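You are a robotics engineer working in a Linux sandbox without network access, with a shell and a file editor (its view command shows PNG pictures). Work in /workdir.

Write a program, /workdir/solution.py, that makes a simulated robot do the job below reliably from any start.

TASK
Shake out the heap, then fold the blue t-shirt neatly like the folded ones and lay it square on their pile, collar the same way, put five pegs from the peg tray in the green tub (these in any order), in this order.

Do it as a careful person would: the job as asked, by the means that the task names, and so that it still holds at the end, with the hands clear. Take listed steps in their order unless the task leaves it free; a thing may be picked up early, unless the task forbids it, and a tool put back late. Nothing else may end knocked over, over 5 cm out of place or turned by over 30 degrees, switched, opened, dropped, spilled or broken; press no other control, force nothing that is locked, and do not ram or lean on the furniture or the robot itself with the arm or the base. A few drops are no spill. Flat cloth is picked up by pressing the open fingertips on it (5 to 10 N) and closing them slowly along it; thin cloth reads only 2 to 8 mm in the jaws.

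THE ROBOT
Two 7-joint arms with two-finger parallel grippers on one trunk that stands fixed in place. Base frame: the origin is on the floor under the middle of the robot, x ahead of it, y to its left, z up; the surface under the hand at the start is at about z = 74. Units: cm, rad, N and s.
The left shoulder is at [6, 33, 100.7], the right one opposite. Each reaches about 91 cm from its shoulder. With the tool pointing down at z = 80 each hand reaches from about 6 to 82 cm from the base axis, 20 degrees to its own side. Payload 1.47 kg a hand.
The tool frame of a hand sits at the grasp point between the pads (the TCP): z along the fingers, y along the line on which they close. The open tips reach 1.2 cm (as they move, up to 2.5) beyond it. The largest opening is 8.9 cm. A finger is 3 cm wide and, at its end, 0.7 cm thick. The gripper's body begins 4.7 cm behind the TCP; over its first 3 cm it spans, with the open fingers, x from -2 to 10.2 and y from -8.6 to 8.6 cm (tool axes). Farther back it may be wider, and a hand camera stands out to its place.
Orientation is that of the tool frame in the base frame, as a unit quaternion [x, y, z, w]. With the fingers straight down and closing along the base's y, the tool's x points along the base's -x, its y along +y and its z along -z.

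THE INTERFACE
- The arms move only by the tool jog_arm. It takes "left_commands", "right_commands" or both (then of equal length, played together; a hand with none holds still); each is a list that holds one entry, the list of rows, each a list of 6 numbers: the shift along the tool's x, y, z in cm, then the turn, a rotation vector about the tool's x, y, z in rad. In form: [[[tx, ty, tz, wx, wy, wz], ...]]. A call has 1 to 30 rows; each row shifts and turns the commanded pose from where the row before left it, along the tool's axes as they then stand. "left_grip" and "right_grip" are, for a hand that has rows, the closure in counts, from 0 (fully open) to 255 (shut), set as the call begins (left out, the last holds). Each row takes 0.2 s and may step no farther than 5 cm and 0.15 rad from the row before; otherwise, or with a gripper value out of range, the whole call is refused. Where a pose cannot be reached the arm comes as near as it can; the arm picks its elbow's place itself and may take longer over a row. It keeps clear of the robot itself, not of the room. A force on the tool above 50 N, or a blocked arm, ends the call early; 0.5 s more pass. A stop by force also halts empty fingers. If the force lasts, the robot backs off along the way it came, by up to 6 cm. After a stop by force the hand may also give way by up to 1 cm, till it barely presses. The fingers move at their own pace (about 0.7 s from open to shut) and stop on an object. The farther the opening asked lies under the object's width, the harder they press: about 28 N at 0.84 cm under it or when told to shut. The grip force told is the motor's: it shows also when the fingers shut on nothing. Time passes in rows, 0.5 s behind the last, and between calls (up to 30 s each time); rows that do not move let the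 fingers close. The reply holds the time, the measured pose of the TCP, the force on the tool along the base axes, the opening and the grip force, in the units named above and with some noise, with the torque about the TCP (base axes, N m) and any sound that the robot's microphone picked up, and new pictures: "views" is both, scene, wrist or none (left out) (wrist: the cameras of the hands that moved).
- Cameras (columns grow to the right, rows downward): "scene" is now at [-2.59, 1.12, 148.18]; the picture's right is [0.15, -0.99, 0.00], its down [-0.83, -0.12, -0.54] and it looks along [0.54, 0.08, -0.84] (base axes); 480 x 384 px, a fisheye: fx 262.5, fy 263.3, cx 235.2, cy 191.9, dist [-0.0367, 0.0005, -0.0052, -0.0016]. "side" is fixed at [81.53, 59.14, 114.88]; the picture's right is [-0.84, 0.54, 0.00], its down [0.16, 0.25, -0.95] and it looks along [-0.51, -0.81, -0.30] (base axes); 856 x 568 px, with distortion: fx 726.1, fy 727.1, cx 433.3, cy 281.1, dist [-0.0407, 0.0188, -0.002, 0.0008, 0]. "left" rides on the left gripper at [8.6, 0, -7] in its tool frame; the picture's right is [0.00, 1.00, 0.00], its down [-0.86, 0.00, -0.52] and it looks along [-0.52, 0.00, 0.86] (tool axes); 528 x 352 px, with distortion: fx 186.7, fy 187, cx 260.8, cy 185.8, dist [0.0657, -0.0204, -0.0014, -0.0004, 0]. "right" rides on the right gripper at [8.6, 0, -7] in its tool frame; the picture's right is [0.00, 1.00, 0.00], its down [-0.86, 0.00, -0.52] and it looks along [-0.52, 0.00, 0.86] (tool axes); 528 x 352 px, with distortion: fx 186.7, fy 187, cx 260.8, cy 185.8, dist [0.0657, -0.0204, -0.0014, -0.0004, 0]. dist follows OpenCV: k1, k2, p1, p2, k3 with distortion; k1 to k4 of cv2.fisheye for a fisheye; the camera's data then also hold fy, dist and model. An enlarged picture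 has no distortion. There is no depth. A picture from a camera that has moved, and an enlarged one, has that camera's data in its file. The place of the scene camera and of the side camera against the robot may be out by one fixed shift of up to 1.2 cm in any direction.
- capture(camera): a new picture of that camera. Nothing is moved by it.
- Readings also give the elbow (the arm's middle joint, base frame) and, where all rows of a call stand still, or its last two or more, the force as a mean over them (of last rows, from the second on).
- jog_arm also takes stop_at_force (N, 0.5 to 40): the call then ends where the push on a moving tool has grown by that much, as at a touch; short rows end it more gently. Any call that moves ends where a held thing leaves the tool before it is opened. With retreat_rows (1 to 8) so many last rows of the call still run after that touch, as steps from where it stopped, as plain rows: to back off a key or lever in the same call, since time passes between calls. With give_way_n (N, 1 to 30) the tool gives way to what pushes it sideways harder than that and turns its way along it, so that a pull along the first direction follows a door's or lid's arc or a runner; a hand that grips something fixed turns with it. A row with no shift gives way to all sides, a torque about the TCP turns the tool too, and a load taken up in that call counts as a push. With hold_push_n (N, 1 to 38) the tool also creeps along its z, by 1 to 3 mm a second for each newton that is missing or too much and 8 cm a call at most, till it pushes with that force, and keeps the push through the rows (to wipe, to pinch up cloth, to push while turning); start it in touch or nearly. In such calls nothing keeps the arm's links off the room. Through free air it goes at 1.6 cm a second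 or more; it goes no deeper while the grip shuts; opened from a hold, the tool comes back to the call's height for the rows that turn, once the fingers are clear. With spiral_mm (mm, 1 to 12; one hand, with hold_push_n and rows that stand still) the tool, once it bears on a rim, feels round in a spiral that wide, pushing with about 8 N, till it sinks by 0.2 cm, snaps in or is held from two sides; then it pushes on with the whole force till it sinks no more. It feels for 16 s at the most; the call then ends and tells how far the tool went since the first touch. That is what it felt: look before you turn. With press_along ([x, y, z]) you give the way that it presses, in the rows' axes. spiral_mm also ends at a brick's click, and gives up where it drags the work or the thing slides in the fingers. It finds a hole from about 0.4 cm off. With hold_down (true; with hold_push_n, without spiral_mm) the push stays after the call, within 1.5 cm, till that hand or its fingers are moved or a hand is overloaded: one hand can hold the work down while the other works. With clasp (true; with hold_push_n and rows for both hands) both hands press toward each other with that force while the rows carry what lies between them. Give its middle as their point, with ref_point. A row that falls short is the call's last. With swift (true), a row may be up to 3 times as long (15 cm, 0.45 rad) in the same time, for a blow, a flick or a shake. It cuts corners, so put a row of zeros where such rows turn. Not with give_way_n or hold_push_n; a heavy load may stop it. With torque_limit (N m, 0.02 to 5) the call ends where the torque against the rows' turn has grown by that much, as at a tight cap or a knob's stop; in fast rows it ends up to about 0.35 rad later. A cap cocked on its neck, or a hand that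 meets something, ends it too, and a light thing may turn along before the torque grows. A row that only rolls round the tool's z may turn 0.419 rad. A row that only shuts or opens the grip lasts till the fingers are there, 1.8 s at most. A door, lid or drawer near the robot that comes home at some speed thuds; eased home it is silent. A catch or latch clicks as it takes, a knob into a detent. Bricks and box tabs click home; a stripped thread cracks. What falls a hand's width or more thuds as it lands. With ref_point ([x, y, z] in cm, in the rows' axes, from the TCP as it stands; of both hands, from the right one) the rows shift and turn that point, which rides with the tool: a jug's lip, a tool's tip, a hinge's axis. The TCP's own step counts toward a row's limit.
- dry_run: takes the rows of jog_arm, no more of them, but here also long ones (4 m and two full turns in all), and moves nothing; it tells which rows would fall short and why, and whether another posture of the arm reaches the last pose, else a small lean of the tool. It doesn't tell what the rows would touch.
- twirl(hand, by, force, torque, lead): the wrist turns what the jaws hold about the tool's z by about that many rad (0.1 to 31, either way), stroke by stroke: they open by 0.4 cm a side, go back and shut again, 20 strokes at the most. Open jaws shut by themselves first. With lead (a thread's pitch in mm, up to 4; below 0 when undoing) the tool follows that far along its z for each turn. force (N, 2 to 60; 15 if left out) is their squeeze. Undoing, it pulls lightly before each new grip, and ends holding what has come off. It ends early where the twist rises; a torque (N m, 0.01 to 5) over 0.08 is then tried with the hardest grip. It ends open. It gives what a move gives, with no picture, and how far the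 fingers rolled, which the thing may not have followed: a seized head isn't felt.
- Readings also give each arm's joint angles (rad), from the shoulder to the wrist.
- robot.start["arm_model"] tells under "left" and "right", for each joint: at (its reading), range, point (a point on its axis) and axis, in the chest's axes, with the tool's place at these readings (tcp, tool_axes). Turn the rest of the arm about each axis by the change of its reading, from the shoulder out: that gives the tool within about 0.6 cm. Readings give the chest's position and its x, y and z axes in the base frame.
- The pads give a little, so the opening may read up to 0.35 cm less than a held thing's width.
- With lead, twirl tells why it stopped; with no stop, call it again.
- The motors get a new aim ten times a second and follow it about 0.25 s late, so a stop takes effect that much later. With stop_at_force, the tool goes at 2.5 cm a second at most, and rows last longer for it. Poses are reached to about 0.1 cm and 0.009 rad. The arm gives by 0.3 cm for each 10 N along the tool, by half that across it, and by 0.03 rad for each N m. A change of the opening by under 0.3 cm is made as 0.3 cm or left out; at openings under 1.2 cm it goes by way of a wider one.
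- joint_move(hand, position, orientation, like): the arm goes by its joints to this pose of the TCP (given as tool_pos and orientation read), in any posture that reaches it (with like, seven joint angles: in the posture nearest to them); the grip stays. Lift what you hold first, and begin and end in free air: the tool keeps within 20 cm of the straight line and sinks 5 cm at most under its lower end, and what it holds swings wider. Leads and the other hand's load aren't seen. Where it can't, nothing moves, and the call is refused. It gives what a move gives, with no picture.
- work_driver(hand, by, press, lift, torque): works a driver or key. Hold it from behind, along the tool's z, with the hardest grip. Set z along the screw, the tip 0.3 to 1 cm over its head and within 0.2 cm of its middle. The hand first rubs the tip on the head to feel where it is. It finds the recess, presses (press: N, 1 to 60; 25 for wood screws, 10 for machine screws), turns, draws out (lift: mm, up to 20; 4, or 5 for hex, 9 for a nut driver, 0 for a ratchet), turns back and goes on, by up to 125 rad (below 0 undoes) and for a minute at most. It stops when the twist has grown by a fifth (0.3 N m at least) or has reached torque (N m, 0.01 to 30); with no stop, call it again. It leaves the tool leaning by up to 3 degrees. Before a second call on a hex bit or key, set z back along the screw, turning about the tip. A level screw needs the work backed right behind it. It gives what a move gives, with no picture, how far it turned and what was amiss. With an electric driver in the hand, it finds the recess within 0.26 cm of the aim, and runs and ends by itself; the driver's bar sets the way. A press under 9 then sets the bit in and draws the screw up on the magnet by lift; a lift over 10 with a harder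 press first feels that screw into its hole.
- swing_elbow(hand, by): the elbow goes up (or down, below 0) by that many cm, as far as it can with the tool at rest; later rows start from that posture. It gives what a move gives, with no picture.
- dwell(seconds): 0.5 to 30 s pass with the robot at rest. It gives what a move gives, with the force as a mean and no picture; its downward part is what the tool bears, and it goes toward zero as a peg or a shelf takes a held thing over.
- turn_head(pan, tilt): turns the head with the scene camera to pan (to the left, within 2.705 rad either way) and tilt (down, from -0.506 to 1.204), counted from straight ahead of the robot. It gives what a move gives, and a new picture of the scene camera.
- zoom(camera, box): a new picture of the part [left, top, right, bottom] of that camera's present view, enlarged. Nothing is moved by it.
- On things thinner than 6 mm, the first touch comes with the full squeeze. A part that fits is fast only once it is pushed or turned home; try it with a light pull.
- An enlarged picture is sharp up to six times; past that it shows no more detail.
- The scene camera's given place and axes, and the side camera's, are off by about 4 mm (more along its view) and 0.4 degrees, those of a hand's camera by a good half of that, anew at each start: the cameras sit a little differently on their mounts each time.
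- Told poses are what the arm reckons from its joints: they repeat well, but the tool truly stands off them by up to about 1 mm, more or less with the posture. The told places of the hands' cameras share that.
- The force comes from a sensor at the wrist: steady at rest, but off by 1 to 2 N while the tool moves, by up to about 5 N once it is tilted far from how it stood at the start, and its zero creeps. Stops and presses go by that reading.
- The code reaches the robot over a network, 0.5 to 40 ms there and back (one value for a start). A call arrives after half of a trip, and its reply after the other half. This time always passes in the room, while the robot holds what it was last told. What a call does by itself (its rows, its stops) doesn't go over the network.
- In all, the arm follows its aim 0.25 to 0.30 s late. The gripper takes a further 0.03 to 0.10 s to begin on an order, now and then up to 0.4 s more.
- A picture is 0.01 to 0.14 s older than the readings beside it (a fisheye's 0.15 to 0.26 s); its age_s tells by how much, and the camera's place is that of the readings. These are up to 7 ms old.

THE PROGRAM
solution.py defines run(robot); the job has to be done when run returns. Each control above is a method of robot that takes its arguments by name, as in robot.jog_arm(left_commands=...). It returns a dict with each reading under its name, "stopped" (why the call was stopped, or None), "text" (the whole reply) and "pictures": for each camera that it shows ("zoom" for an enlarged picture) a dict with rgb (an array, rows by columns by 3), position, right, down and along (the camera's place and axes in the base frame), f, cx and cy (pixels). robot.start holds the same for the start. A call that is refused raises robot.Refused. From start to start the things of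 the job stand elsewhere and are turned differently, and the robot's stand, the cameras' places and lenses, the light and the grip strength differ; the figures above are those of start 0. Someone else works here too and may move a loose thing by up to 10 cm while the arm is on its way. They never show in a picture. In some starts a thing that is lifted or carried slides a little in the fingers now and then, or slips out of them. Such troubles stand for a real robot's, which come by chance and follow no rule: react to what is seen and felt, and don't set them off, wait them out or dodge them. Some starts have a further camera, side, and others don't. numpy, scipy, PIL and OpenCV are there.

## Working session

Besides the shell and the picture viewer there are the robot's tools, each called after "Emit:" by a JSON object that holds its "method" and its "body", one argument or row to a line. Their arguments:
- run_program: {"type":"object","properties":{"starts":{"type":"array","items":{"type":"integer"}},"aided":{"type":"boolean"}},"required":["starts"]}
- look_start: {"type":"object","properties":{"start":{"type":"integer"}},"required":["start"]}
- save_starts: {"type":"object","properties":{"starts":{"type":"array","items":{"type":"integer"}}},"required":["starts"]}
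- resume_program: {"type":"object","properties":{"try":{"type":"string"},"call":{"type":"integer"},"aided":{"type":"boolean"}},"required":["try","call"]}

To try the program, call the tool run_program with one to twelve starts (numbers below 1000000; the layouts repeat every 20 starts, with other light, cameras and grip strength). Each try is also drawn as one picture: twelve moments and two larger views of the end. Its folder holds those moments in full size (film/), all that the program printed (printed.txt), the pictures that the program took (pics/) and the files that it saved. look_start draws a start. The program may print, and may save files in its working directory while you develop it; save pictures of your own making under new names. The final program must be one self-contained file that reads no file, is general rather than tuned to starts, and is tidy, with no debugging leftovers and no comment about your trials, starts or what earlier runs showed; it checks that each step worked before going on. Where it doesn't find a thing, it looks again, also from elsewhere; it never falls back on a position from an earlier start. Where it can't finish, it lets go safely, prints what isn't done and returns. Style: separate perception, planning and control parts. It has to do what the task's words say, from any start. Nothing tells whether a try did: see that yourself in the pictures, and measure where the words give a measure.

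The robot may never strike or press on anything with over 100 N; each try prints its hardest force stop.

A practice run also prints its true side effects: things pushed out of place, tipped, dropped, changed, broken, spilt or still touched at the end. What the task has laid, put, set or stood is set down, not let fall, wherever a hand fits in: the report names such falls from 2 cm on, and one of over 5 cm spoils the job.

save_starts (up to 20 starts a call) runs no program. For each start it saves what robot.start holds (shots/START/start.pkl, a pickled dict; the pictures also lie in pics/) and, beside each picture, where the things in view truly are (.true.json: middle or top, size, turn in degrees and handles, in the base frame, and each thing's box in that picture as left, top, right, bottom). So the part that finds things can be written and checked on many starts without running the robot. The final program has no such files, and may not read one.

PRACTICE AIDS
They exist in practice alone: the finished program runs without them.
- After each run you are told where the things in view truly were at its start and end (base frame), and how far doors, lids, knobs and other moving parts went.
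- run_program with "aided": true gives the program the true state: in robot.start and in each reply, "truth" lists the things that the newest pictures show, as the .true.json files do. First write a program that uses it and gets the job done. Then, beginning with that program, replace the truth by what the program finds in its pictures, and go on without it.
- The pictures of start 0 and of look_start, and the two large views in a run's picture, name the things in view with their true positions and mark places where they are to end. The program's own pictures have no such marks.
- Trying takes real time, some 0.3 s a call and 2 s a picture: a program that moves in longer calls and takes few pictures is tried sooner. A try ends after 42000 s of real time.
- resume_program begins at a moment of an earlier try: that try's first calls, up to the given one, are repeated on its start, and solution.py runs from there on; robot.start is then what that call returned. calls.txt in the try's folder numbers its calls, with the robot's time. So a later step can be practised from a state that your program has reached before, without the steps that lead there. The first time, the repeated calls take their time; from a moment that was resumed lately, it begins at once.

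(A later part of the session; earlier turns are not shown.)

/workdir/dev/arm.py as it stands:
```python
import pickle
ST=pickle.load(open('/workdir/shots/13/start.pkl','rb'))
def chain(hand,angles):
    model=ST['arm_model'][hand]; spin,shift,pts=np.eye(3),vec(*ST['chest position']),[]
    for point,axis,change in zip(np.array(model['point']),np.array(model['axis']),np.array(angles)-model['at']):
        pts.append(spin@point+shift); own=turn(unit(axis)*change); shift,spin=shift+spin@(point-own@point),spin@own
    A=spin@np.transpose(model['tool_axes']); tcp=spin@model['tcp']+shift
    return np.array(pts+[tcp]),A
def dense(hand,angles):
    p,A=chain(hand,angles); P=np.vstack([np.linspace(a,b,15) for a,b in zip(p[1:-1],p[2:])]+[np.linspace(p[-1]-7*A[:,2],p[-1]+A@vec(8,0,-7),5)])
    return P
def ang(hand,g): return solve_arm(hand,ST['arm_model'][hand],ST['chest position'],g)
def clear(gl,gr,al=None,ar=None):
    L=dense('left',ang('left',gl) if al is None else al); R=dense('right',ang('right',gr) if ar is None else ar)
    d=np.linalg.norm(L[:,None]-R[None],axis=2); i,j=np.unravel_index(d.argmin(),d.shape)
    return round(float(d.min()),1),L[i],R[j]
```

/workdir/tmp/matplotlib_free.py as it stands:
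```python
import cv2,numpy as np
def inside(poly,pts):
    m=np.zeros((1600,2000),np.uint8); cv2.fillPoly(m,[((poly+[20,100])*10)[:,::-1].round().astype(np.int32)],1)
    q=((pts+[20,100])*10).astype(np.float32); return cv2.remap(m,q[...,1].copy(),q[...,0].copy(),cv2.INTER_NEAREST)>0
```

```bash
cd /workdir; sed -n 1,330p dev/src/f_job.py
```

```text
# --------------------------------------------------------------------- job

PEGS = 5
FRONT_CONTRAST = 0.02
CREASE_ALLOWANCE = vec(1.0, -0.4)  # the creases are set this much farther apart than the pile is long and wide
OVERHANG = 2.2                     # how far the shirt may reach beyond the pile
LAST_ATTEMPT = 1200                # the latest time at which the shirt is begun anew, in s


class Job:
    """The steps of the task."""

    def __init__(self, robot):
        self.arms = Arms(robot)
        self.room = self.tray_home = None
        self.tray_moved = self.stacked = False

    @property
    def middle(self):
        return plan_middle(self.room)

    # looking

    def search(self, hand, find, name):
        """Looks for a thing with the head, then with a hand's camera from several places."""
        side = SIDE[hand]
        thing = find(self.arms.zoom(Box((48, side * 42), 0, (52, 70)).corners()))
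        for spot in ((48, side * 36), (66, side * 33), (48, 5), (68, side * 5)):
            if not thing:
                self.arms.take_posture({hand: aim(spot, 106)})
                thing = find(self.arms.capture(hand))
        if not thing:
            raise Trouble(name + " can't be found")
        return thing

    def home_in(self, hand, find, name, guess, z, ahead=0.0, tolerance=2.5):
        """Brings a hand over a thing and finds it with that hand's camera, until it is where it was expected."""
        for _ in range(6):
            goal = {hand: aim(guess.at(ahead, 0), z, guess.yaw)}
            if hand in self.arms.holding or norm(self.arms.tip(hand)[:2] - guess.origin) < 12:
                self.arms.lift(goal)
                self.arms.move(goal)
            else:
                self.arms.take_posture(goal)
            picture = self.arms.capture(hand)
            thing = find(picture, window(guess.origin, norm(guess.size) / 2 + 11))
            if thing and norm(thing.origin - guess.origin) < tolerance and abs(wrap(thing.yaw - guess.yaw, np.pi)) < 0.3:
                return thing, picture
            guess = thing or self.search(hand, lambda picture: find(picture, WHOLE_TABLE), name)
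        raise Trouble(name + " can't be made out")

    def see_pile(self, guess, top):
        self.arms.still(["left"], jaws=8)
        pile, picture = self.home_in("left", lambda picture, box: find_pile(picture, top - 0.3, box), "the pile",
                                     guess, top + 27, ahead=6)
        return pile, find_linen_tray(picture, pile)

    def see(self, z=TABLE + 0.6, wide=False):
        """The loose shirt as it lies now."""
        half = 62 if wide else 39
        picture = self.arms.zoom([self.middle.at(-6, half), self.middle.at(-6, -half), self.middle.at(72, 0)])
        return Cloth(picture, self.room, self.arms.links(), z)

    def survey(self):
        """Finds the things on the table with the hands' cameras and sets the head's camera right by them."""
        arms = self.arms
        arms.park()
        arms.look()
        pile = self.search("left", lambda picture: find_pile(picture, TABLE + 3), "the pile")
        arms.take_posture({"left": aim(pile.origin, TABLE + 22)})
        arms.move({"left": aim(pile.origin, TABLE + 13)}, jaws={"left": 0})
        arms.move({"left": aim(pile.origin, TABLE + 1)}, stop_at_force=3)
        top = arms.tip("left")[2]
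        arms.move({"left": aim(pile.origin, TABLE + 16)})
        pile, tray = self.see_pile(pile, top)
        seen = find_pile(arms.zoom(Box(pile.origin, 0, (52, 48)).corners()), top - 0.3, window(pile.origin, 28))
        shift = outline_shift(arms.view, seen.outline, pile.outline) if seen else np.zeros(2)
        anchors = [(vec(*pile.at(8, 4) + shift, top), vec(*pile.at(8, 4), top))] if seen else []

        row = Box.around(np.vstack([peg.corners() for peg in self.search("right", find_pegs, "the pegs")]))
        arms.take_posture({"right": aim(row.origin + [1, 3], TABLE + 22)})
        picture = arms.capture("right")
        pegs = find_pegs(picture, window(row.origin, 24), 0.1) or self.search("right", find_pegs, "the pegs")
        peg_tray = find_peg_tray(picture, pegs)
        tub = self.search("right", find_tub, "the tub")
        tub = self.home_in("right", find_tub, "the tub", tub, TABLE + 20, tolerance=4)[0]
        arms.park(["right"])
        seen = find_pegs(arms.zoom(Box(peg_tray.origin, 0, (30, 34)).corners()), window(peg_tray.origin, 18), 0.1)
        if len(seen) == len(pegs):
            anchors.append([vec(*np.mean([peg.origin for peg in some], 0), PEG_LEVEL) for some in (seen, pegs)])
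        if anchors:
            arms.mount_error = find_mount_error(arms.view, *np.array(anchors).transpose(1, 0, 2))
        arms.park()
        edge = find_table_edge(arms.zoom(Box((25, 8), 0, (30, 44)).corners()), 8)
        self.room, self.tray_home = Room(edge, pile, top, tray, peg_tray, tub), tray
        log('survey edge', edge, 'top', top, 'pile', pile, 'tray', tray, 'pegs', peg_tray, 'tub', tub, 'middle', self.middle, 'lane', plan_lane(self.room))  #DEV
        log('   anchors', [a - b for a, b in anchors], arms.mount_error[:3], np.degrees(arms.mount_error[3:]))  #DEV

    # shaking out

    def trail(self, hand):
        """Shakes the shirt from one hand and draws it out on the table, so that what hung lowest lies nearest."""
        arms, side = self.arms, SIDE[hand]
        start = Frame((self.room.edge, min(self.middle.origin[1], 5) if hand == "left" else self.middle.origin[1]), 0)
        at = lambda frame, u, v, z: {hand: aim(frame.at(u, side * v), TABLE + z)}
        arms.move({hand: arms.shifted(hand, z=10)}, at(self.middle, 22, 4, 50), at(self.middle, 19, 4, 78))
        arms.shake(vec(0, 0, 11), 3)
        arms.note('hang')  #DEV
        arms.move(at(start, 9, 1, 77), at(self.middle, 28, 7, 50), at(self.middle, 48, 11, 33),
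                  at(self.middle, 55, 13, 20), step=4)

    def take_far_end(self, hand):
        """With one hand holding the shirt, the other takes the part that is farthest from it."""
        self.trail(hand)
        self.arms.note('trailed')  #DEV
        self.arms.pinch([pinch_farthest([OTHER[hand]], self.see(), self.room, self.arms.tip(hand)[:2])])

    def pinch_anywhere(self):
        """A pinch at a tip of the shirt or, if it has been put there, on top of the pile."""
        room = self.room
        try:
            cloth = self.see(wide=True)
            return pinch_farthest(SIDE, cloth, room, cloth.middle + [3, 0])
        except Trouble:
            if not self.tray_moved:
                raise
        return Pinch("left", room.pile.at(-8, 0), room.pile.v, opening=6.5, z=room.top + 2)

    def take_ends(self):
        """Picks the heap up and gets each hand on a far end of the shirt."""
        arms = self.arms
        first = self.pinch_anywhere()
        arms.pinch([first])
        self.trail(first.hand)
        arms.move({first.hand: arms.shifted(first.hand, z=-15)})
        held = arms.tip(first.hand)[:2]
        arms.release([first.hand])
        arms.park()
        arms.note('trailed')  #DEV
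        second = pinch_farthest(SIDE, self.see(), self.room, held)
        arms.pinch([second])
        self.take_far_end(second.hand)

    def shake_open(self, offset=(0, 0)):
        """Holds the shirt up taut, shakes it and lays it down away from the robot, without letting go."""
        arms, frame = self.arms, Frame(self.middle.origin + offset, 0)
        half = np.clip(arms.span() / 2 - 2, 12, 21)
        arms.move({hand: arms.shifted(hand, z=6) for hand in SIDE}, abreast(frame, 22, half, TABLE + 40),
                  abreast(frame, 19, half, HANG))
        arms.tighten(2.4, 4)
        half = arms.span() / 2 - 0.9
        arms.move(abreast(frame, 19, half, HANG))
        arms.shake(vec(9, 0, 6), 2)
        arms.note('two-hand hang')  #DEV
        arms.move(abreast(frame, 8, half, HANG), abreast(frame, 8, half, HANG - 10), abreast(frame, 34, half, TABLE + 33),
                  abreast(frame, 51, min(half, 24), TABLE + 13), abreast(frame, 54, min(half, 21), TABLE + 5), step=4)
        arms.note('laid')  #DEV

    def take_hem(self):
        """Shakes the shirt open and regrasps it, round by round, until the hands have the corners of its hem."""
        arms, takers, offset = self.arms, [], np.zeros(2)
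        for _ in range(10):
            if time.time() - _T0 > 5800: raise Trouble('DEV front end took too long')  #DEV
            self.shake_open(offset)
            cloth, tips = self.see(), {hand: arms.tip(hand)[:2] for hand in SIDE}
            corners = find_hem(cloth, tips)
            pinches = corners and pinch_hem(corners, cloth, self.room)
            log('   next', 'HEM' if pinches else 'hem out of reach' if corners else 'lowest')  #DEV
            if pinches:
                arms.release(SIDE)
                return arms.pinch(pinches)
            if corners and not offset.any():
                offset = np.clip(self.middle.at(19, 0) - np.mean(list(corners.values()), 0), [-4, -8], [4, 8])
                continue
            pinch, offset = pinch_lowest(cloth, self.room, tips, takers), np.zeros(2)
            takers.append(pinch.hand)
            start_afresh = len(takers) % 6 == 0
            arms.release(SIDE if start_afresh else [pinch.hand])
            arms.park([OTHER[pinch.hand]] if start_afresh else [])
            arms.pinch([pinch])
            if start_afresh:
                self.take_far_end(pinch.hand)
        raise Trouble("the shirt's hem did not come out")

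    def hang_by_hem(self, lane):
        """Lifts the shirt by its hem, pulls that straight and shakes it. Gives half the distance between the hands."""
        arms, foot = self.arms, Frame((self.room.edge, lane.origin[1]), 0)
        now = wrap(bearing(arms.tip("left") - arms.tip("right")) - QUARTER)
        half, centre = min(arms.span() / 2 - 1, 20.5), (arms.tip("left") + arms.tip("right"))[:2] / 2
        arms.move({hand: arms.shifted(hand, z=7) for hand in SIDE},
                  abreast(Frame((centre + foot.at(22, 0)) / 2, now / 2), 0, half, TABLE + 26, QUARTER),
                  abreast(foot, 22, half, TABLE + 45, QUARTER), abreast(foot, 20, half, HANG, QUARTER))
        arms.tighten(3.6, 1.6, widest=50)
        half = arms.span() / 2 - 0.25
        arms.move(abreast(foot, 20, half, HANG, QUARTER))
        arms.shake(vec(9, 0, 7), 2)
        arms.note('hem hang')  #DEV
        return half

    def lay_out(self, lane, half):
        """Lays the upper part of the shirt, held by its hem, along the lane."""
        end = min(53, 85 - lane.origin[0])
        self.arms.move(abreast(lane, 1, half, HANG, QUARTER), abreast(lane, 2, half, HANG - 6, QUARTER),
                       abreast(lane, end, half, TABLE + 14, 1.05), step=3.5)
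        self.arms.note('hem lay')  #DEV

    def front_is_up(self, body):
        contrast = scoop_contrast(self.arms.zoom(Box(body.at(6, 0), 0, (26, 30)).corners()), body)
        t = self.arms.truth(); front = t and t['own_corners'][0][1] < t['own_corners'][1][1]; log('   FACING', f'{contrast:.4f}', 'truth front', front)  #DEV
        if t: return front  #DEV
        return contrast > FRONT_CONTRAST

    def change_hands(self, lane, half):
        """Turns the hanging shirt round: lays its hem down sideways and takes each corner with the other hand."""
        arms, foot = self.arms, Frame((self.room.edge, lane.origin[1]), 0)
        end = Frame((self.room.edge + 5.5 + half, max(self.room.free_strip()[0] + 8, -7)), -QUARTER)
        arms.move(abreast(foot, 43, half, TABLE + 31, QUARTER), abreast(foot, 24, half, HANG - 6, QUARTER))
        arms.move(abreast(Frame(end.at(-20, -3), -0.3), 0, half, TABLE + 52, QUARTER),
                  abreast(Frame(end.at(-26, -1), -0.9), 0, half, TABLE + 37, QUARTER),
                  abreast(end, -28, half, TABLE + 25, QUARTER), abreast(end, -8, half, TABLE + 8, 1.0),
                  abreast(end, -3, half, TABLE + 3, 0.8), abreast(end, 0, half, TABLE + 2.4, 0.8), step=3.5)
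        arms.note('sideways')  #DEV
        arms.release(SIDE, dict.fromkeys(SIDE, 2 * end.u))
        arms.park()
        cloth = self.see()
        corners = {hand: cloth.tip(end.u - side * end.v, end.at(1.5, -side * (half + 0.5)), 6) for hand, side in SIDE.items()}
        pinches = all(corner is not None for corner in corners.values()) and pinch_hem(corners, cloth, self.room)
        if not pinches:
            raise Trouble("the hem's corners can't be reached")
        arms.pinch(pinches)

    def spread(self):
        """Shakes the heap out and lays the shirt on its front, still held by its hem. Gives its frame."""
        wanted = lane = plan_lane(self.room)
        self.take_ends()
        self.take_hem()
        failures, corrected = 0, False
        for _ in range(8):
            if time.time() - _T0 > 7200: raise Trouble('DEV front end took too long')  #DEV
            half = self.hang_by_hem(lane)
            self.lay_out(lane, half)
            body = find_body(self.see(), lane) if half > 18.5 else None
            if body is None:
                failures += 1
                lane = Frame(wanted.at(2 * (failures % 2), 0), 0)
                if failures % 2 == 0:
                    self.take_hem()
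            elif self.front_is_up(body):
                self.change_hands(lane, half)
            elif has_room(self.room, body) or corrected and body.origin[0] > self.room.edge - 0.5:
                return body
            else:
                miss = (wanted.origin - body.origin) * [1, 0.8]
                lane, corrected = Frame(lane.origin + np.clip(miss, [0, -5], [4, 5]), 0), True
                log('   no room, lane', lane)  #DEV
        raise Trouble("the shirt did not come to lie flat")

    # folding

    def follow(self, flap, within=2.0):
        """Looks where the shirt has slid to while the hands have a flap."""
        cloth = self.see(TABLE + 1)
        if flap.rest is not None:
            flap.shirt = track(cloth, flap.shirt, flap.rest, within)
        return cloth

    def turn_over(self, flap):
        """Carries a raised flap over, draws it on until the crease is in its place, and lets it go."""
        arms = self.arms
        arms.move(flap.aims(0, 0.85), flap.aims(-0.55, 0.5), flap.aims(-1, 0.12), step=2.4)
        for _ in range(5):
            beyond = flap.overshoot(self.follow(flap))
            log('   overshoot', beyond, 'further', flap.further, 'tension', arms.tension())  #DEV
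            if max(beyond.values()) < 0.45 and min(beyond.values()) > -1:
                break
            again = bool(min(beyond.values()) < -1)
            for hand, error in beyond.items():
                flap.further[hand] += np.clip(1.7 * error, -8, 8) - 2 * again if again else np.clip(1.7 * error, -0.5, 8)
            if max(flap.further.values()) > 7:
                raise Trouble("a crease does not come to its place")
            flap.slacken(np.clip(0.2 * (arms.tension() - 3), 0, 1))
            arms.move(*[flap.aims(-0.3, 0.6), flap.aims(0.15, 0.85), flap.aims(-0.55, 0.5)] * again,
                      flap.aims(-1, 0.12), step=2)
        arms.move(flap.aims(-1, 0), step=1.5)
        arms.release(SIDE, dict.fromkeys(SIDE, -2.2 * flap.crease.u), 2.2)
        arms.park()

    def fold_across(self, body, length):
        """Folds the hem, which the hands hold, back to the shoulders."""
        arms, flap = self.arms, Flap(body, Frame((length, 0), 0), (-19, 19), 8)
        for hand, side in SIDE.items():
            flap.hold(hand, body.at(DROP, body.local(arms.tip(hand)[:2])[1]), body.yaw - side * 1.05)
        flap.slacken(1.1)
        arms.move(flap.aims(0.4, 0.65), step=2.5)
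        self.turn_over(flap)
        arms.note('crossed')  #DEV
        return flap.shirt

    def see_folded(self, guess, across):
        """The shirt that is folded to its length: its outline, its frame and that length."""
        cloth = self.see(TABLE + 1)
        frame = find_folded(cloth, guess, across)
        length = np.nanmedian([cloth.reach(frame, 0, 1, v) for v in np.linspace(*across, 7)])
        log('   folded', frame, 'length', length, [cloth.reach(frame, 0, 1, v) for v in (20, 12, 0, -12, -20)], 'left', [cloth.reach(frame, 1, 1, u) for u in range(4, 36, 5)], 'right', [cloth.reach(frame, 1, -1, u) for u in range(4, 36, 5)])  #DEV
        if not abs(length - self.room.pile.size[0] - 1.3) < 3:
            raise Trouble("the shirt is not folded to its length")
        return cloth, frame, length

    def draw_sleeve_out(self, flap, hand):
        """Draws a pinched sleeve outward until the shirt begins to follow."""
        arms, before = self.arms, flap.crease
        outward = unit(before.u + 0.25 * flap.shirt.u)
        arms.move({hand: arms.shifted(hand, z=3.5), OTHER[hand]: arms.shifted(OTHER[hand], z=0.6)})
        level = flap.shirt.local(arms.tip(hand)[:2])[0]
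        start = flap.shirt.at(level, 0)
        for _ in range(4):
            goal = arms.shifted(hand, 2 * outward)
            if (goal[:2] - start) @ before.u > 34 or norm(goal[:2] - SHOULDER[hand][:2]) > REACH + 2:
                break
            arms.move({hand: goal}, step=1)
            self.follow(flap)
            if (flap.shirt.at(level, 0) - start) @ before.u > 0.4:
                break
        flap.hold(hand, arms.tip(hand)[:2] + 0.5 * before.u, *arms.aims[hand][3:5])
        arms.note('sleeve out'); log('   places', flap.places)  #DEV

    def slide_right(self, flap, shift):
        """Draws the whole shirt to the right by its raised flap."""
        flat = flap.aims(1, 0)
        raised = lambda by: {hand: goal + vec(0, -by, 8, 0, 0, 0) for hand, goal in flat.items()}
```

```bash
cd /workdir; sed -n 330,600p dev/src/f_job.py
```

```text
        raised = lambda by: {hand: goal + vec(0, -by, 8, 0, 0, 0) for hand, goal in flat.items()}
        self.arms.move(raised(-3.5), raised(shift - 2.8), step=1.6)
        flap.shirt = Frame(flap.shirt.origin - [0, shift], flap.shirt.yaw)
        self.arms.note('slid'); log('   shift', shift, 'expected', flap.shirt)  #DEV
        self.follow(flap, 5)

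    def fold_side(self, cloth, frame, length, hand, offset):
        """Folds one side in, with its sleeve, at an offset from the collar's middle."""
        arms, side, outline = self.arms, SIDE[hand], frame.local(cloth.points)
        end = np.nanmin([cloth.reach(frame, 0, 1, side * 19), length + 2])
        corner = pinch_side(hand, side, frame, cloth, self.room, np.arange(end - 2.4, end - 9, -0.5),
                            yaw=frame.yaw, opening=4.4, z=TABLE + 0.3)
        arms.pinch([pinch_shoulder(OTHER[hand], side, frame, cloth, self.room, opening=4.4, lean=0.65), corner])
        flap = Flap(frame, Frame((0, side * offset), side * QUARTER), sorted((-side * 7, -side * (length - 2))), 2,
                    rest=outline[side * outline[:, 1] < 3])
        flap.hold(hand, corner.point - 1.8 * corner.outward, *corner.aim[3:5])
        self.draw_sleeve_out(flap, OTHER[hand])
        flap.slacken(0.6)
        shift = plan_slide(self.room, flap.shirt)
        if hand == "right" and shift > 1.5:
            self.slide_right(flap, shift)
        else:
            arms.move(flap.aims(0.8, 0.4), step=2.2)
        self.turn_over(flap)
        arms.note('side ' + hand)  #DEV
        return flap.shirt

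    def fold(self, frame):
        """Folds the shirt to the size of the pile. Gives its frame."""
        length, width = self.room.pile.size + CREASE_ALLOWANCE
        frame = self.fold_across(frame, length)
        frame = self.fold_side(*self.see_folded(frame, (-18, 18)), "right", width / 2)
        cloth, frame, length = self.see_folded(frame, (-2, 19))
        first = np.nanmedian([cloth.reach(frame, 1, -1, u) for u in range(8, 34, 2)])
        if not abs(first - width / 2) < 3:
            raise Trouble("the first side did not stay folded")
        return self.fold_side(cloth, frame, length, "left", width - first)

    # stacking

    def see_packet(self, frame):
        """The rectangle of the folded shirt."""
        cloth = self.see(TABLE + 1)
        packet = find_packet(cloth, frame)
        log('   packet', packet, 'collar', packet and find_collar(cloth, frame, 5), 'gap', packet and packet.gap(cloth.points).max())  #DEV
        if not packet or np.abs(packet.size - self.room.pile.size - 0.8).max() > 3.2:
            raise Trouble("the shirt is not folded to the size of the pile")
        return packet

    def slide_tray(self, to):
        """Slides the linen tray, with its pile, by the middle of its right rim."""
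        arms, room = self.arms, self.room
        tray = room.tray
        rim = lambda centre, z: {"left": aim(centre - tray.v * (tray.size[1] / 2 - 0.05 + 0.25 * (z - TABLE - 0.55)),
                                             z, tray.yaw, 0, 0.25)}
        arms.take_posture(rim(tray.origin, TABLE + 15))
        arms.move(rim(tray.origin, TABLE + 3.5), jaws={"left": 2.3})
        arms.move(rim(tray.origin, TABLE + 0.55), step=2, stop_at_force=5)
        arms.still(["left"], jaws=0)
        arms.note('rim')  #DEV
        held = 0.25 < arms.opening("left") < 1.1 and arms.tip("left")[2] < TABLE + 1
        if held:
            arms.move(rim(to, TABLE + 0.55), step=1.5)
            shift = to - tray.origin
            room.tray, room.pile = Box(to, tray.yaw, tray.size), Box(room.pile.origin + shift, room.pile.yaw, room.pile.size)
        arms.still(["left"], jaws=2.3)
        arms.move(rim(room.tray.origin, TABLE + 14))
        return held

    def bring_pile(self, packet):
        """Brings the pile to where both hands reach it, beside the folded shirt."""
        room = self.room
        to = vec(max(room.edge + 18, 44.5), np.clip(packet.corners()[:, 1].max() + 19.5, 40, 44))
        for _ in range(3):
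            room.pile, room.tray = self.see_pile(room.pile, room.top)
            log('   pile', room.pile, 'tray', room.tray)  #DEV
            if norm(room.tray.origin - to) < 1.5:
                return self.arms.park()
            if not self.tray_moved:
                self.tray_home = room.tray
            self.tray_moved |= self.slide_tray(to)
        raise Trouble("the linen tray did not come along")

    def stack(self, frame):
        """Lifts the folded shirt by its crease and lays it on the pile, collar first, which turns its front up."""
        self.bring_pile(self.see_packet(frame))
        arms, pile, top, packet = self.arms, self.room.pile, self.room.top, self.see_packet(frame)
        length, half = packet.size[0], packet.size[1] / 2 - 3.3
        arms.pinch([Pinch(hand, packet.at(length / 2 - 0.7, side * half), packet.u, packet.yaw + QUARTER, 5.4,
                          z=TABLE + 0.3) for hand, side in SIDE.items()])

        def hold(base, u, z):
            return {hand: aim(base.at(u, side * (half - 0.2)), z, base.yaw + QUARTER) for hand, side in SIDE.items()}

        arms.move(hold(packet, length / 2 - 2.5, TABLE + 7), hold(packet, length / 2 - 14, top + length + 4), step=2.2)
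        arms.note('packet hang')  #DEV
        far, near = pile.size[0] / 2 + 2, 3.9 - length / 2
        arms.move(hold(pile, far, top + length + 3), step=1.6)
        arms.still(SIDE, 3)
        arms.note('above'); arms.call('capture', camera='scene')  #DEV
        variant = int(abs(arms.robot.start['right_tool_pos'][0]) * 100) % 2; log('   VARIANT', variant)  #DEV
        if variant:  #DEV
            arms.move(hold(pile, far - 0.5, top + length - 2.5), hold(pile, far - 7.5, top + length - 6.5), hold(pile, near + 5.5, top + 10), hold(pile, near + 1.2, top + 5.5), step=2)  #DEV
            arms.note('put'); arms.call('capture', camera='scene')  #DEV
            arms.release(SIDE, opening=6); arms.move(hold(pile, near - 3, top + 7), step=1.2)  #DEV
        else:  #DEV
            arms.move(hold(pile, far - 0.5, top + length - 2.5), hold(pile, far - 7.5, top + length - 6.5), hold(pile, near + 4.5, top + 8), hold(pile, near, top + 2), step=2)  #DEV
            arms.note('put'); arms.call('capture', camera='scene')  #DEV
            arms.release(SIDE, opening=2.4); arms.move(hold(pile, near - 7, top + 1.8), step=1)  #DEV
        self.stacked = True
        self.record('released')  #DEV
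        arms.take_posture(hold(pile, -5, top + 12)); arms.move(hold(pile, -5, top + 1.9), jaws=dict.fromkeys(SIDE, 0.9), step=2.5); arms.note('wipe down')  #DEV
        arms.move(hold(pile, -21, top + 1.7), step=1.2); self.record('wiped')  #DEV
        arms.take_posture(hold(pile, -13, top + 12)); arms.move(hold(pile, -13, top + 3), jaws=dict.fromkeys(SIDE, 4), step=2.5); arms.still(SIDE, 8, hold_push_n=6); arms.note('pressed')  #DEV
        arms.move(hold(pile, -13, top + 6), step=1.5); self.record('patted')  #DEV

    def record(self, tag):  #DEV
        arms, pile = self.arms, self.room.pile; self.overhang()  #DEV
        arms.zoom(Box(pile.origin, 0, (50, 46)).corners()); arms.note(tag); log('     ', arms.truth(), [t for t in arms.reply.get('truth', []) if 'folded' in t['name']][:1])  #DEV
        with suppress(arms.robot.Refused): arms.call('capture', camera='side')  #DEV
    def overhang(self):
        """How far the shirt reaches beyond the pile, seen from above the far end and from above the near half."""
        arms, pile, top = self.arms, self.room.pile, self.room.top
        arms.lift(SIDE)
        arms.park(["right"])
        arms.still(["left"], jaws=8)
        beyond = []
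        for u, edges in ((9, [0, 1, 3]), (-11, [1, 2, 3])):
            arms.take_posture({"left": aim(pile.at(u, 0), top + 27, pile.yaw)})
            stack = find_pile(arms.capture("left"), top + 2, window(pile.origin, 32))
            if not stack:
                return np.inf
            local = pile.local(stack.outline)
            beyond += [np.r_[local.max(0) - pile.size / 2, -local.min(0) - pile.size / 2][edges]]
        log('   STACK far,left,right / left,near,right', *beyond)  #DEV
        return float(np.max(beyond))

    def clear_tray(self):
        """Lifts the shirt away from the linen tray, or off the pile, and sets it down in the middle."""
        pinch = self.pinch_anywhere()
        self.arms.pinch([pinch])
        self.stacked = False
        self.arms.move({pinch.hand: self.arms.shifted(pinch.hand, z=12)},
                       {pinch.hand: aim(self.middle.at(22, 18 * (pinch.hand == "left")), TABLE + 62)})
        self.let_go()

    def return_tray(self):
        for _ in range(3):
            if self.tray_moved:
                self.tray_moved = not self.slide_tray(self.tray_home.origin)
        self.arms.park()

    # pegs

    def loose_peg(self, picture, box):
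        """Of the pegs that are not in the tub, the one nearest to the middle of a window."""
        pegs = [peg for peg in find_pegs(picture, box, 0.1 if box[1] - box[0] < 50 else 0.2)
                if self.room.tub.gap(peg.origin) > 0]
        return min(pegs, key=lambda peg: norm(peg.origin - [np.mean(box[:2]), np.mean(box[2:])]), default=None)

    def move_peg(self, guess, slot):
        """Puts the loose peg that is nearest to a guess in the tub. Tells whether it got there."""
        arms, room = self.arms, self.room
        peg = self.home_in("right", self.loose_peg, "a peg", guess, TABLE + 12, tolerance=1.2)[0]
        arms.move({"right": aim(peg.origin, TABLE + 3.5, peg.yaw)}, jaws={"right": 3.2})
        arms.move({"right": aim(peg.origin, TABLE + 0.8, peg.yaw)}, step=1.5, stop_at_force=6)
        if arms.tip("right")[2] < TABLE + 1.6:
            arms.still(["right"], jaws=0.8)
        arms.note('peg')  #DEV
        if not 1.1 < arms.opening("right") < 2.3:
            arms.still(["right"], jaws=3.2)
            return False
        arms.holding.add("right")
        room.tub = self.home_in("right", find_tub, "the tub", room.tub, TABLE + 13)[0]
        place = lambda z: {"right": aim(room.tub.at(0, slot), z, room.tub.yaw)}
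        arms.move(place(TABLE + 5))
        arms.move(place(TABLE + 0.8), step=1.5, stop_at_force=3)
        arrived = arms.opening("right") > 1.1
        arms.note('in tub')  #DEV
        arms.release(["right"], opening=2.6)
        arms.lift(["right"])
        return arrived

    def put_pegs(self):
        """Gives the number of pegs that are in the tub."""
        done = 0
        for _ in range(3 * PEGS):
            if done == PEGS:
                break
            tray = self.room.peg_tray
            guess = Box(tray.at(0, 8 - 4 * done), tray.yaw, (7, 2))
            try:
                done += self.move_peg(guess, (-2.6, 2.6, 0, -1.3, 1.3)[done])
            except Trouble:
                log('TROUBLE peg', sys.exc_info()[1])  #DEV
                self.let_go()
        self.arms.park()
        return done

    # the whole

    def let_go(self):
        """Sets down what the hands still hold, in the middle of the table, and puts them aside."""
        arms = self.arms
        for _ in range(3):
            try:
                arms.holding = {hand for hand in arms.holding if 0.1 < arms.opening(hand) < 2.3}
                empty = set(SIDE) - arms.holding
                if empty:
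                    arms.release(empty, opening=3)
                    arms.park(empty)
                if any(arms.tip(hand)[2] > TABLE + 4 for hand in arms.holding):
                    half = min(arms.span() / 2, 14) if len(arms.holding) == 2 else 0
                    z = max(arms.tip(hand)[2] for hand in arms.holding)
                    for u, height in ((22, max(z, TABLE + 20)), (40, TABLE + 16), (44, TABLE + 3)):
                        aims = abreast(self.middle, u, half, height)
                        arms.move({hand: np.r_[aims[hand][:3], arms.aims[hand][3], 0, 0] for hand in arms.holding})
                if arms.holding:
                    arms.release(arms.holding, opening=3)
                return arms.park()
            except Trouble:
                log('TROUBLE let_go', sys.exc_info()[1])  #DEV
                continue

    def shirt(self):
        """Shakes out, folds and stacks the shirt, and begins anew if that goes wrong. Gives what is amiss, if anything."""
        amiss = None
        for _ in range(5):
            if time.time() - _T0 > 3000: break  #DEV
            if self.arms.state["clock"] > LAST_ATTEMPT:
                break
            try:
                if self.tray_moved:
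                    self.clear_tray()
                    self.return_tray()
                self.stack(self.fold(self.spread()))
                return None  #DEV
                if self.overhang() <= OVERHANG:
                    return None
                amiss = "the shirt does not lie square on the pile"
            except Trouble as trouble:
                amiss = str(trouble)
                log('TROUBLE', amiss); self.arms.note('trouble'); self.arms.call('capture', camera='scene')  #DEV
                self.let_go()
        return amiss


def run(robot):
    job = Job(robot)
    try:
        job.survey()
        amiss = job.shirt()
        job.return_tray()
        if amiss:
            print("Not done:", amiss)
        if job.tray_moved:
            print("Not done: the linen tray is not back in its place")
        if not job.stacked:
            print("Not done: the shirt is not on the pile, and so the pegs are left in their tray")
        elif job.put_pegs() < PEGS:
            print("Not done: not all pegs are in the tub")
    except Trouble as trouble:
        job.let_go()
        print("Not done:", trouble)
    except Exception:  #DEV
        import traceback; log(traceback.format_exc()); print(traceback.format_exc())  #DEV
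    job.arms.note('end')  #DEV
```

```bash
cd /workdir; cat dev/fake.py; ls runs | tail -30; ls runs/030_start17 runs/030_start17/film; cat dev/runs.py dev/mont.py
```

```text
# kinematic fake robot with painted pictures: only to catch typos / logic slips
import sys,pickle,os,inspect
os.chdir('/workdir/tmp'); sys.path.append('/workdir/tmp')
exec(open('/workdir/solution.py').read().replace("open('log.txt', 'w')","sys.stdout"))
from matplotlib_free import inside
HP=[(1.8, 0), (1.4, 4.5), (-0.3, 7.1), (2.0, 8.6), (6.3, 21), (14,29), (26, 26.7), (26.5, 23.3),(68, 23.3)]
PATTERN=resample(np.array([(u, -v) for u, v in HP] + HP[:0:-1]), 0.7)
class Fake:
    class Refused(Exception): pass
    def __init__(s,n):
        s.start=pickle.load(open(f'/workdir/shots/{n}/start.pkl','rb')); s.st={k:v for k,v in s.start.items() if k not in('pictures','truth')}
        s.P={h:[vec(*s.st[h+'_tool_pos']),Rotation.from_quat(s.st[h+'_orientation']).as_matrix()] for h in SIDE}
        s.pile=Box((52,60),0.05,(34,27)); s.tray=Box((52,60),0.05,(39,34)); s.pt=Box((38,-28),0.1,(15,21)); s.tub=Box((56,-26),0.1,(12,15))
        s.pegs=[Box(s.pt.at(0,8-4*i),0.1,(7.4,1.6)) for i in range(5)]
        s.cloth=Box((50,5),0.3,(26,22)).corners(); s.rows=0; s.lays=0; s.shirt=None; s.stacked=False
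    def stack(s): return [f.function for f in inspect.stack()]
    def reply(s,pics={},stopped=None):
        for h in SIDE:
            s.st[h+'_tool_pos']=s.P[h][0].tolist(); s.st[h+'_orientation']=Rotation.from_matrix(s.P[h][1]).as_quat().tolist()
            s.st[h+'_elbow']=[5,45*SIDE[h],125]
        sp=norm(s.tip('left')-s.tip('right')); ac=unit(s.tip('left')-s.tip('right')); S=s.stack()
        lim=46 if 'hang_by_hem' in S else 64 if 'stretch' in S else 60 if 'shake_open' in S else 41
        f=max(0,sp-lim)*0.8; s.st['left_force']=(-ac*f).tolist(); s.st['right_force']=(ac*f).tolist()
        s.st['clock']=round(s.st['clock'],1)
        return dict(s.st,pictures=pics,stopped=stopped,text='')
    def tip(s,h): return s.P[h][0]+TIP*s.P[h][1][:,2]
    def jog_arm(s,**a):
        S=s.stack(); stopped=None; n=set()
        assert set(a)<= {'left_commands','right_commands','left_grip','right_grip','stop_at_force','hold_push_n','press_along','swift','views'},a
        json.dumps(a)
        for h in SIDE:
            if h+'_grip' in a:
                assert h+'_commands' in a,('grip without rows',h); g=a[h+'_grip']; assert 0<=g<=255
                o=float(np.interp(g,[0,100,120,140,245,255],[8.87,5.4,4.75,4,0.1,0]))
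                if o<1:
                    o=1.56 if 'move_peg' in S else 0.5 if 'slide_tray' in S else 0 if 'survey' in S else 0.5
                    if 'move_peg' in S: s.pegs.sort(key=lambda p:norm(p.origin-s.tip(h)[:2])); print('   FAKE peg off',s.pegs[0].local(s.tip(h)[:2])); s.pegs.pop(0)
                s.st[h+'_opening']=o
            if h+'_commands' in a:
                rows=a[h+'_commands'][0]; n.add(len(rows)); assert 1<=len(rows)<=30
                for r in rows:
                    k=3 if a.get('swift') else 1
                    assert norm(r[:3])<=5*k and norm(r[3:])<=0.15*k,r
                    d=s.P[h][1]@vec(*r[:3]); s.P[h][0]=s.P[h][0]+d; s.P[h][1]=s.P[h][1]@turn(r[3:])
                    if 'slide_tray' in S and s.st[h+'_opening']<1: s.tray.origin+=d[:2]; s.pile.origin+=d[:2]
                    if 'survey' in S and s.tip(h)[2]<78.4: s.P[h][0][2]+=78.4-s.tip(h)[2]; stopped='force'; break
        assert len(n)==1; s.st['clock']+=0.2*n.pop()+0.5
        return s.reply(stopped=stopped)
    def joint_move(s,hand,position,orientation,like):
        s.P[hand]=[vec(*position),Rotation.from_quat(orientation).as_matrix()]; s.st[hand+'_joint angles']=like; s.st['clock']+=2.5
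        return s.reply()
    def script(s):
        S=s.stack(); mid=(s.tip('left')+s.tip('right'))[:2]/2
        if 'take_far_end' in S or ('take_ends' in S and s.st['clock']>45): s.cloth=Box((50,8),0.1,(44,16)).corners()
        elif 'take_hem' in S:
            s.lays+=1
            s.cloth=Frame((104,10),np.pi).at(*PATTERN.T)
            if s.lays<(6 if len(sys.argv)>1 else 2): s.cloth=np.array([(78,30),(78,-10),(55,-12),(38,0.)])
        elif 'change_hands' in S: s.cloth=Frame((52.8,59),-QUARTER).at(*PATTERN.T)
        elif 'spread' in S and 'take_ends' not in S:
            yaw=wrap(bearing(s.tip('left')-s.tip('right'))-QUARTER); s.shirt=Frame(mid-52*heading(yaw),yaw); s.cloth=s.shirt.at(*PATTERN.T)
        elif 'follow' in S or 'see_folded' in S or 'see_packet' in S:
            if 'slide_right' in S: s.shirt=Frame((s.shirt.origin[0],s.tip('right')[1]+18.7),0.02)
            p=PATTERN.copy(); s.n=getattr(s,'n',0)+1; p[:,0]=np.minimum(p[:,0],{1:38,2:33.5}.get(s.n,35.1))
            if 'turn_over' in S and 'fold_side' in S: s.folds=getattr(s,'folds',0)+1
            k=getattr(s,'folds',0)
            if k>0: p[:,1]=np.maximum(p[:,1],-13.3)
            if k>1: p[:,1]=np.minimum(p[:,1],13.3)
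            s.cloth=s.shirt.at(*p.T)
        elif 'overhang' in S: s.cloth=None
    def render(s,place,axes,f,w,h):
        s.script()
        X,Y=np.meshgrid(np.arange(w)-w/2,np.arange(h)-h/2); D=np.stack([X/f,Y/f,np.ones_like(X)],-1)@axes
        at=lambda z:(place+D*((z-place[2])/np.minimum(D[...,2:],-1e-3)))[...,:2]
        im=np.full((h,w,3),(200,200,200),np.uint8); im[at(74)[...,0]<24]=(90,90,90)
        for b,z,c in [(s.tray,75.2,(205,200,170)),(s.pt,75.2,(205,200,170))]: im[b.gap(at(z))<0]=c
        if s.cloth is not None: im[inside(s.cloth,at(74.6))]=(50,80,150)
        for b,z,c in [(s.pile,78.1,(50,80,150)),(s.tub,80,(60,150,70))]+[(p,75.8,(220,120,40)) for p in s.pegs]: im[b.gap(at(z))<0]=c
        return dict(rgb=im,position=place.tolist(),right=axes[0].tolist(),down=axes[1].tolist(),along=axes[2].tolist(),f=f,cx=w/2,cy=h/2)
    def head(s):
        return vec(-2.6,1.1,148.2),(turn([0,0,0.15])@turn([0,0.8,0])@np.array([[0,-1,0],[0,0,-1],[1,0,0.]]).T).T
    def turn_head(s,pan,tilt): return s.reply({'scene':s.render(*s.head(),150,480,384)})
    def zoom(s,camera,box):
        assert box[2]>box[0] and box[3]>box[1]; p,A=s.head()
        d=unit(vec(((box[0]+box[2])/2-240)/150,((box[1]+box[3])/2-192)/150,1)@A); r=unit(np.cross(d,[0,0,1]))
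        return s.reply({'zoom':s.render(p,np.array([r,np.cross(d,r),d]),150*560/max(box[2]-box[0],box[3]-box[1]),640,560)})
    def capture(s,camera):
        if camera=='side': raise s.Refused()
        if camera=='scene': return s.reply()
        p,R=s.P[camera]
        return s.reply({camera:s.render(p+R@vec(8.6,0,-7),np.array([[0,1,0],[-0.86,0,-0.52],[-0.52,0,0.86]])@R.T,187,528,352)})
exec(open('/workdir/dev/arm.py').read())
_move=Arms.move
def _checked(self,*W,**k):
    for w in W:
        for h,g in w.items():
            a=ang(h,g); p,A=chain(h,a); pos,ax=tool_pose(h,g); R=np.array(ST['arm_model'][h]['range']); m=np.minimum(a-R[:,0],R[:,1]-a)
            if norm(p[-1]-pos)>0.3 or m.min()<0.15: print('   FAKE tight',h,g,round(norm(p[-1]-pos),1),'j',np.argmin(m)+1,round(m.min(),2))
    now=dict(self.aims); worst=(99,)
    for w in W:
        for t in (.34,.67,1):
            g={h:now[h]+(w.get(h,now[h])-now[h])*t for h in SIDE}; c=clear(g['left'],g['right'])
            if c[0]<worst[0]: worst=c+(g,)
        now=g
    if worst[0]<13: print('   FAKE close',worst)
    return _move(self,*W,**k)
if os.environ.get('CHECK'): Arms.move=_checked
_links=Arms.links
def _l(self):
    for h in SIDE: self.state[h+'_elbow']=chain(h,ang(h,self.aims[h]))[0][3]
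    return _links(self)
Arms.links=_l
F=Fake(13)
if len(sys.argv)>1:
    _c=[0.04]
    def scoop_contrast(*a): return _c.pop() if _c else 0.0
run(F); print('rows',F.st['clock'])
028_start4
028_start5
028_start6
028_start7
028_start8
028_start9
029_start10
029_start11
029_start12
029_start13
029_start14
029_start15
029_start16
029_start17
029_start18
029_start19
029_start8
029_start9
030_start10
030_start11
030_start12
030_start13
030_start14
030_start15
030_start16
030_start17
030_start18
030_start19
030_start8
030_start9
runs/030_start17:
calls.txt
film
film.png
log.txt
pics
printed.txt
solution.py

runs/030_start17/film:
00_0s.png
01_20s.png
02_48s.png
03_78s.png
04_105s.png
05_139s.png
06_183s.png
07_234s.png
08_298s.png
09_367s.png
10_439s.png
11_523s.png
# exec after off.py: parse a run folder
import re,ast
def nums(s): return [float(x) for x in re.findall(r'-?\d+\.?\d*(?:e-?\d+)?',s)]
def parse(d):
    L=open(d+'/log.txt').read().split('\n'); notes=[]; room=None; err=np.zeros(6)
    for i,l in enumerate(L):
        m=re.match(r'\[(\d+) ([\d.]+)s \d+\] (.*?) L (\[.*?\]) ([\d.]+) (\[.*?\]) R (\[.*?\]) ([\d.]+)',l)
        if m:
            n=dict(call=int(m[1]),tag=m[3],left=vec(*nums(m[4])),right=vec(*nums(m[7])),lo=float(m[5]),ro=float(m[8]),truth=None)
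            if L[i+1].startswith('      hem'): n['truth']=np.array(nums(L[i+1].split('open')[0])).reshape(5,3)
            notes.append(n)
        if l.startswith('survey'):
            b=[Box(v[:2],np.radians(v[2]),v[3:]) for v in map(nums,re.findall(r'<(.*?)>',l)[:4])]; e=nums(l)[:2]
            room=Room(e[0],b[0],e[1],b[1],b[2],b[3])
        if l.startswith('   anchors'):
            v=nums(l)[-6:]; err=np.r_[v[:3],np.radians(v[3:])]
    calls=[l.split() for l in open(d+'/calls.txt')]; zc=[int(c[0]) for c in calls if len(c)>3 and c[3]=='zoom']
    zs=sorted(glob.glob(d+'/pics/*zoom.png')); zc=zc[len(zc)-len(zs):]; out=[]
    for c,f in zip(zc,zs):
        prev=[n for n in notes if n['call']<=c]
        out.append(dict(call=c,file=f,note=prev[-1] if prev else None,err=err,room=room,start=int(d.split('start')[-1])))
    return out,notes
def topview(z,box=(18,98,-38,52),cell=0.27,marks=True,h=74.6):
    P=Plan(load(z['file'],z['err']),h,box,cell); im=np.ascontiguousarray((255*(P.rgb[::-1,::-1]/255.)**0.62).astype(np.uint8))
    px=lambda p:(int((box[3]-p[1])/cell),int((box[1]-p[0])/cell)); z['px']=px
    n=z['note']
    if marks and n and n['truth'] is not None and z['call']-n['call']<3:
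        for p,c in zip(n['truth'],[(255,0,0),(255,120,0),(0,255,0),(0,255,255),(255,0,255)]): cv2.circle(im,px(p),3,c,-1)
    cv2.putText(im,f"s{z['start']} c{z['call']} {n['tag'] if n else ''}",(3,im.shape[0]-5),0,0.45,(255,255,0),1)
    return im
def sheet(ims,cols):
    ims=list(ims)
    while len(ims)%cols: ims.append(ims[0]*0)
    show(np.vstack([np.hstack(ims[i:i+cols]) for i in range(0,len(ims),cols)]))
import sys,cv2,numpy as np,glob
# mont.py cols cellw files...
cols=int(sys.argv[1]); w=int(sys.argv[2]); fs=sys.argv[3:]
ims=[]
for f in fs:
    im=cv2.imread(f)
    if im is None: continue
    im=cv2.resize(im,(w,int(im.shape[0]*w/im.shape[1])),interpolation=cv2.INTER_AREA)
    p=f.split('/'); cv2.putText(im,(p[-3].replace('_start','s')+' ' if len(p)>2 else '')+p[-1][:-4],(3,12),0,0.4,(0,255,255),1); ims.append(im)
rows=[]
for i in range(0,len(ims),cols):
    g=ims[i:i+cols]; h=max(x.shape[0] for x in g); R=np.zeros((h,w*cols,3),np.uint8)
    for j,x in enumerate(g): R[:x.shape[0],j*w:j*w+w]=x
    rows.append(R)
cv2.imwrite('/workdir/tmp/a.png',np.vstack(rows))
```

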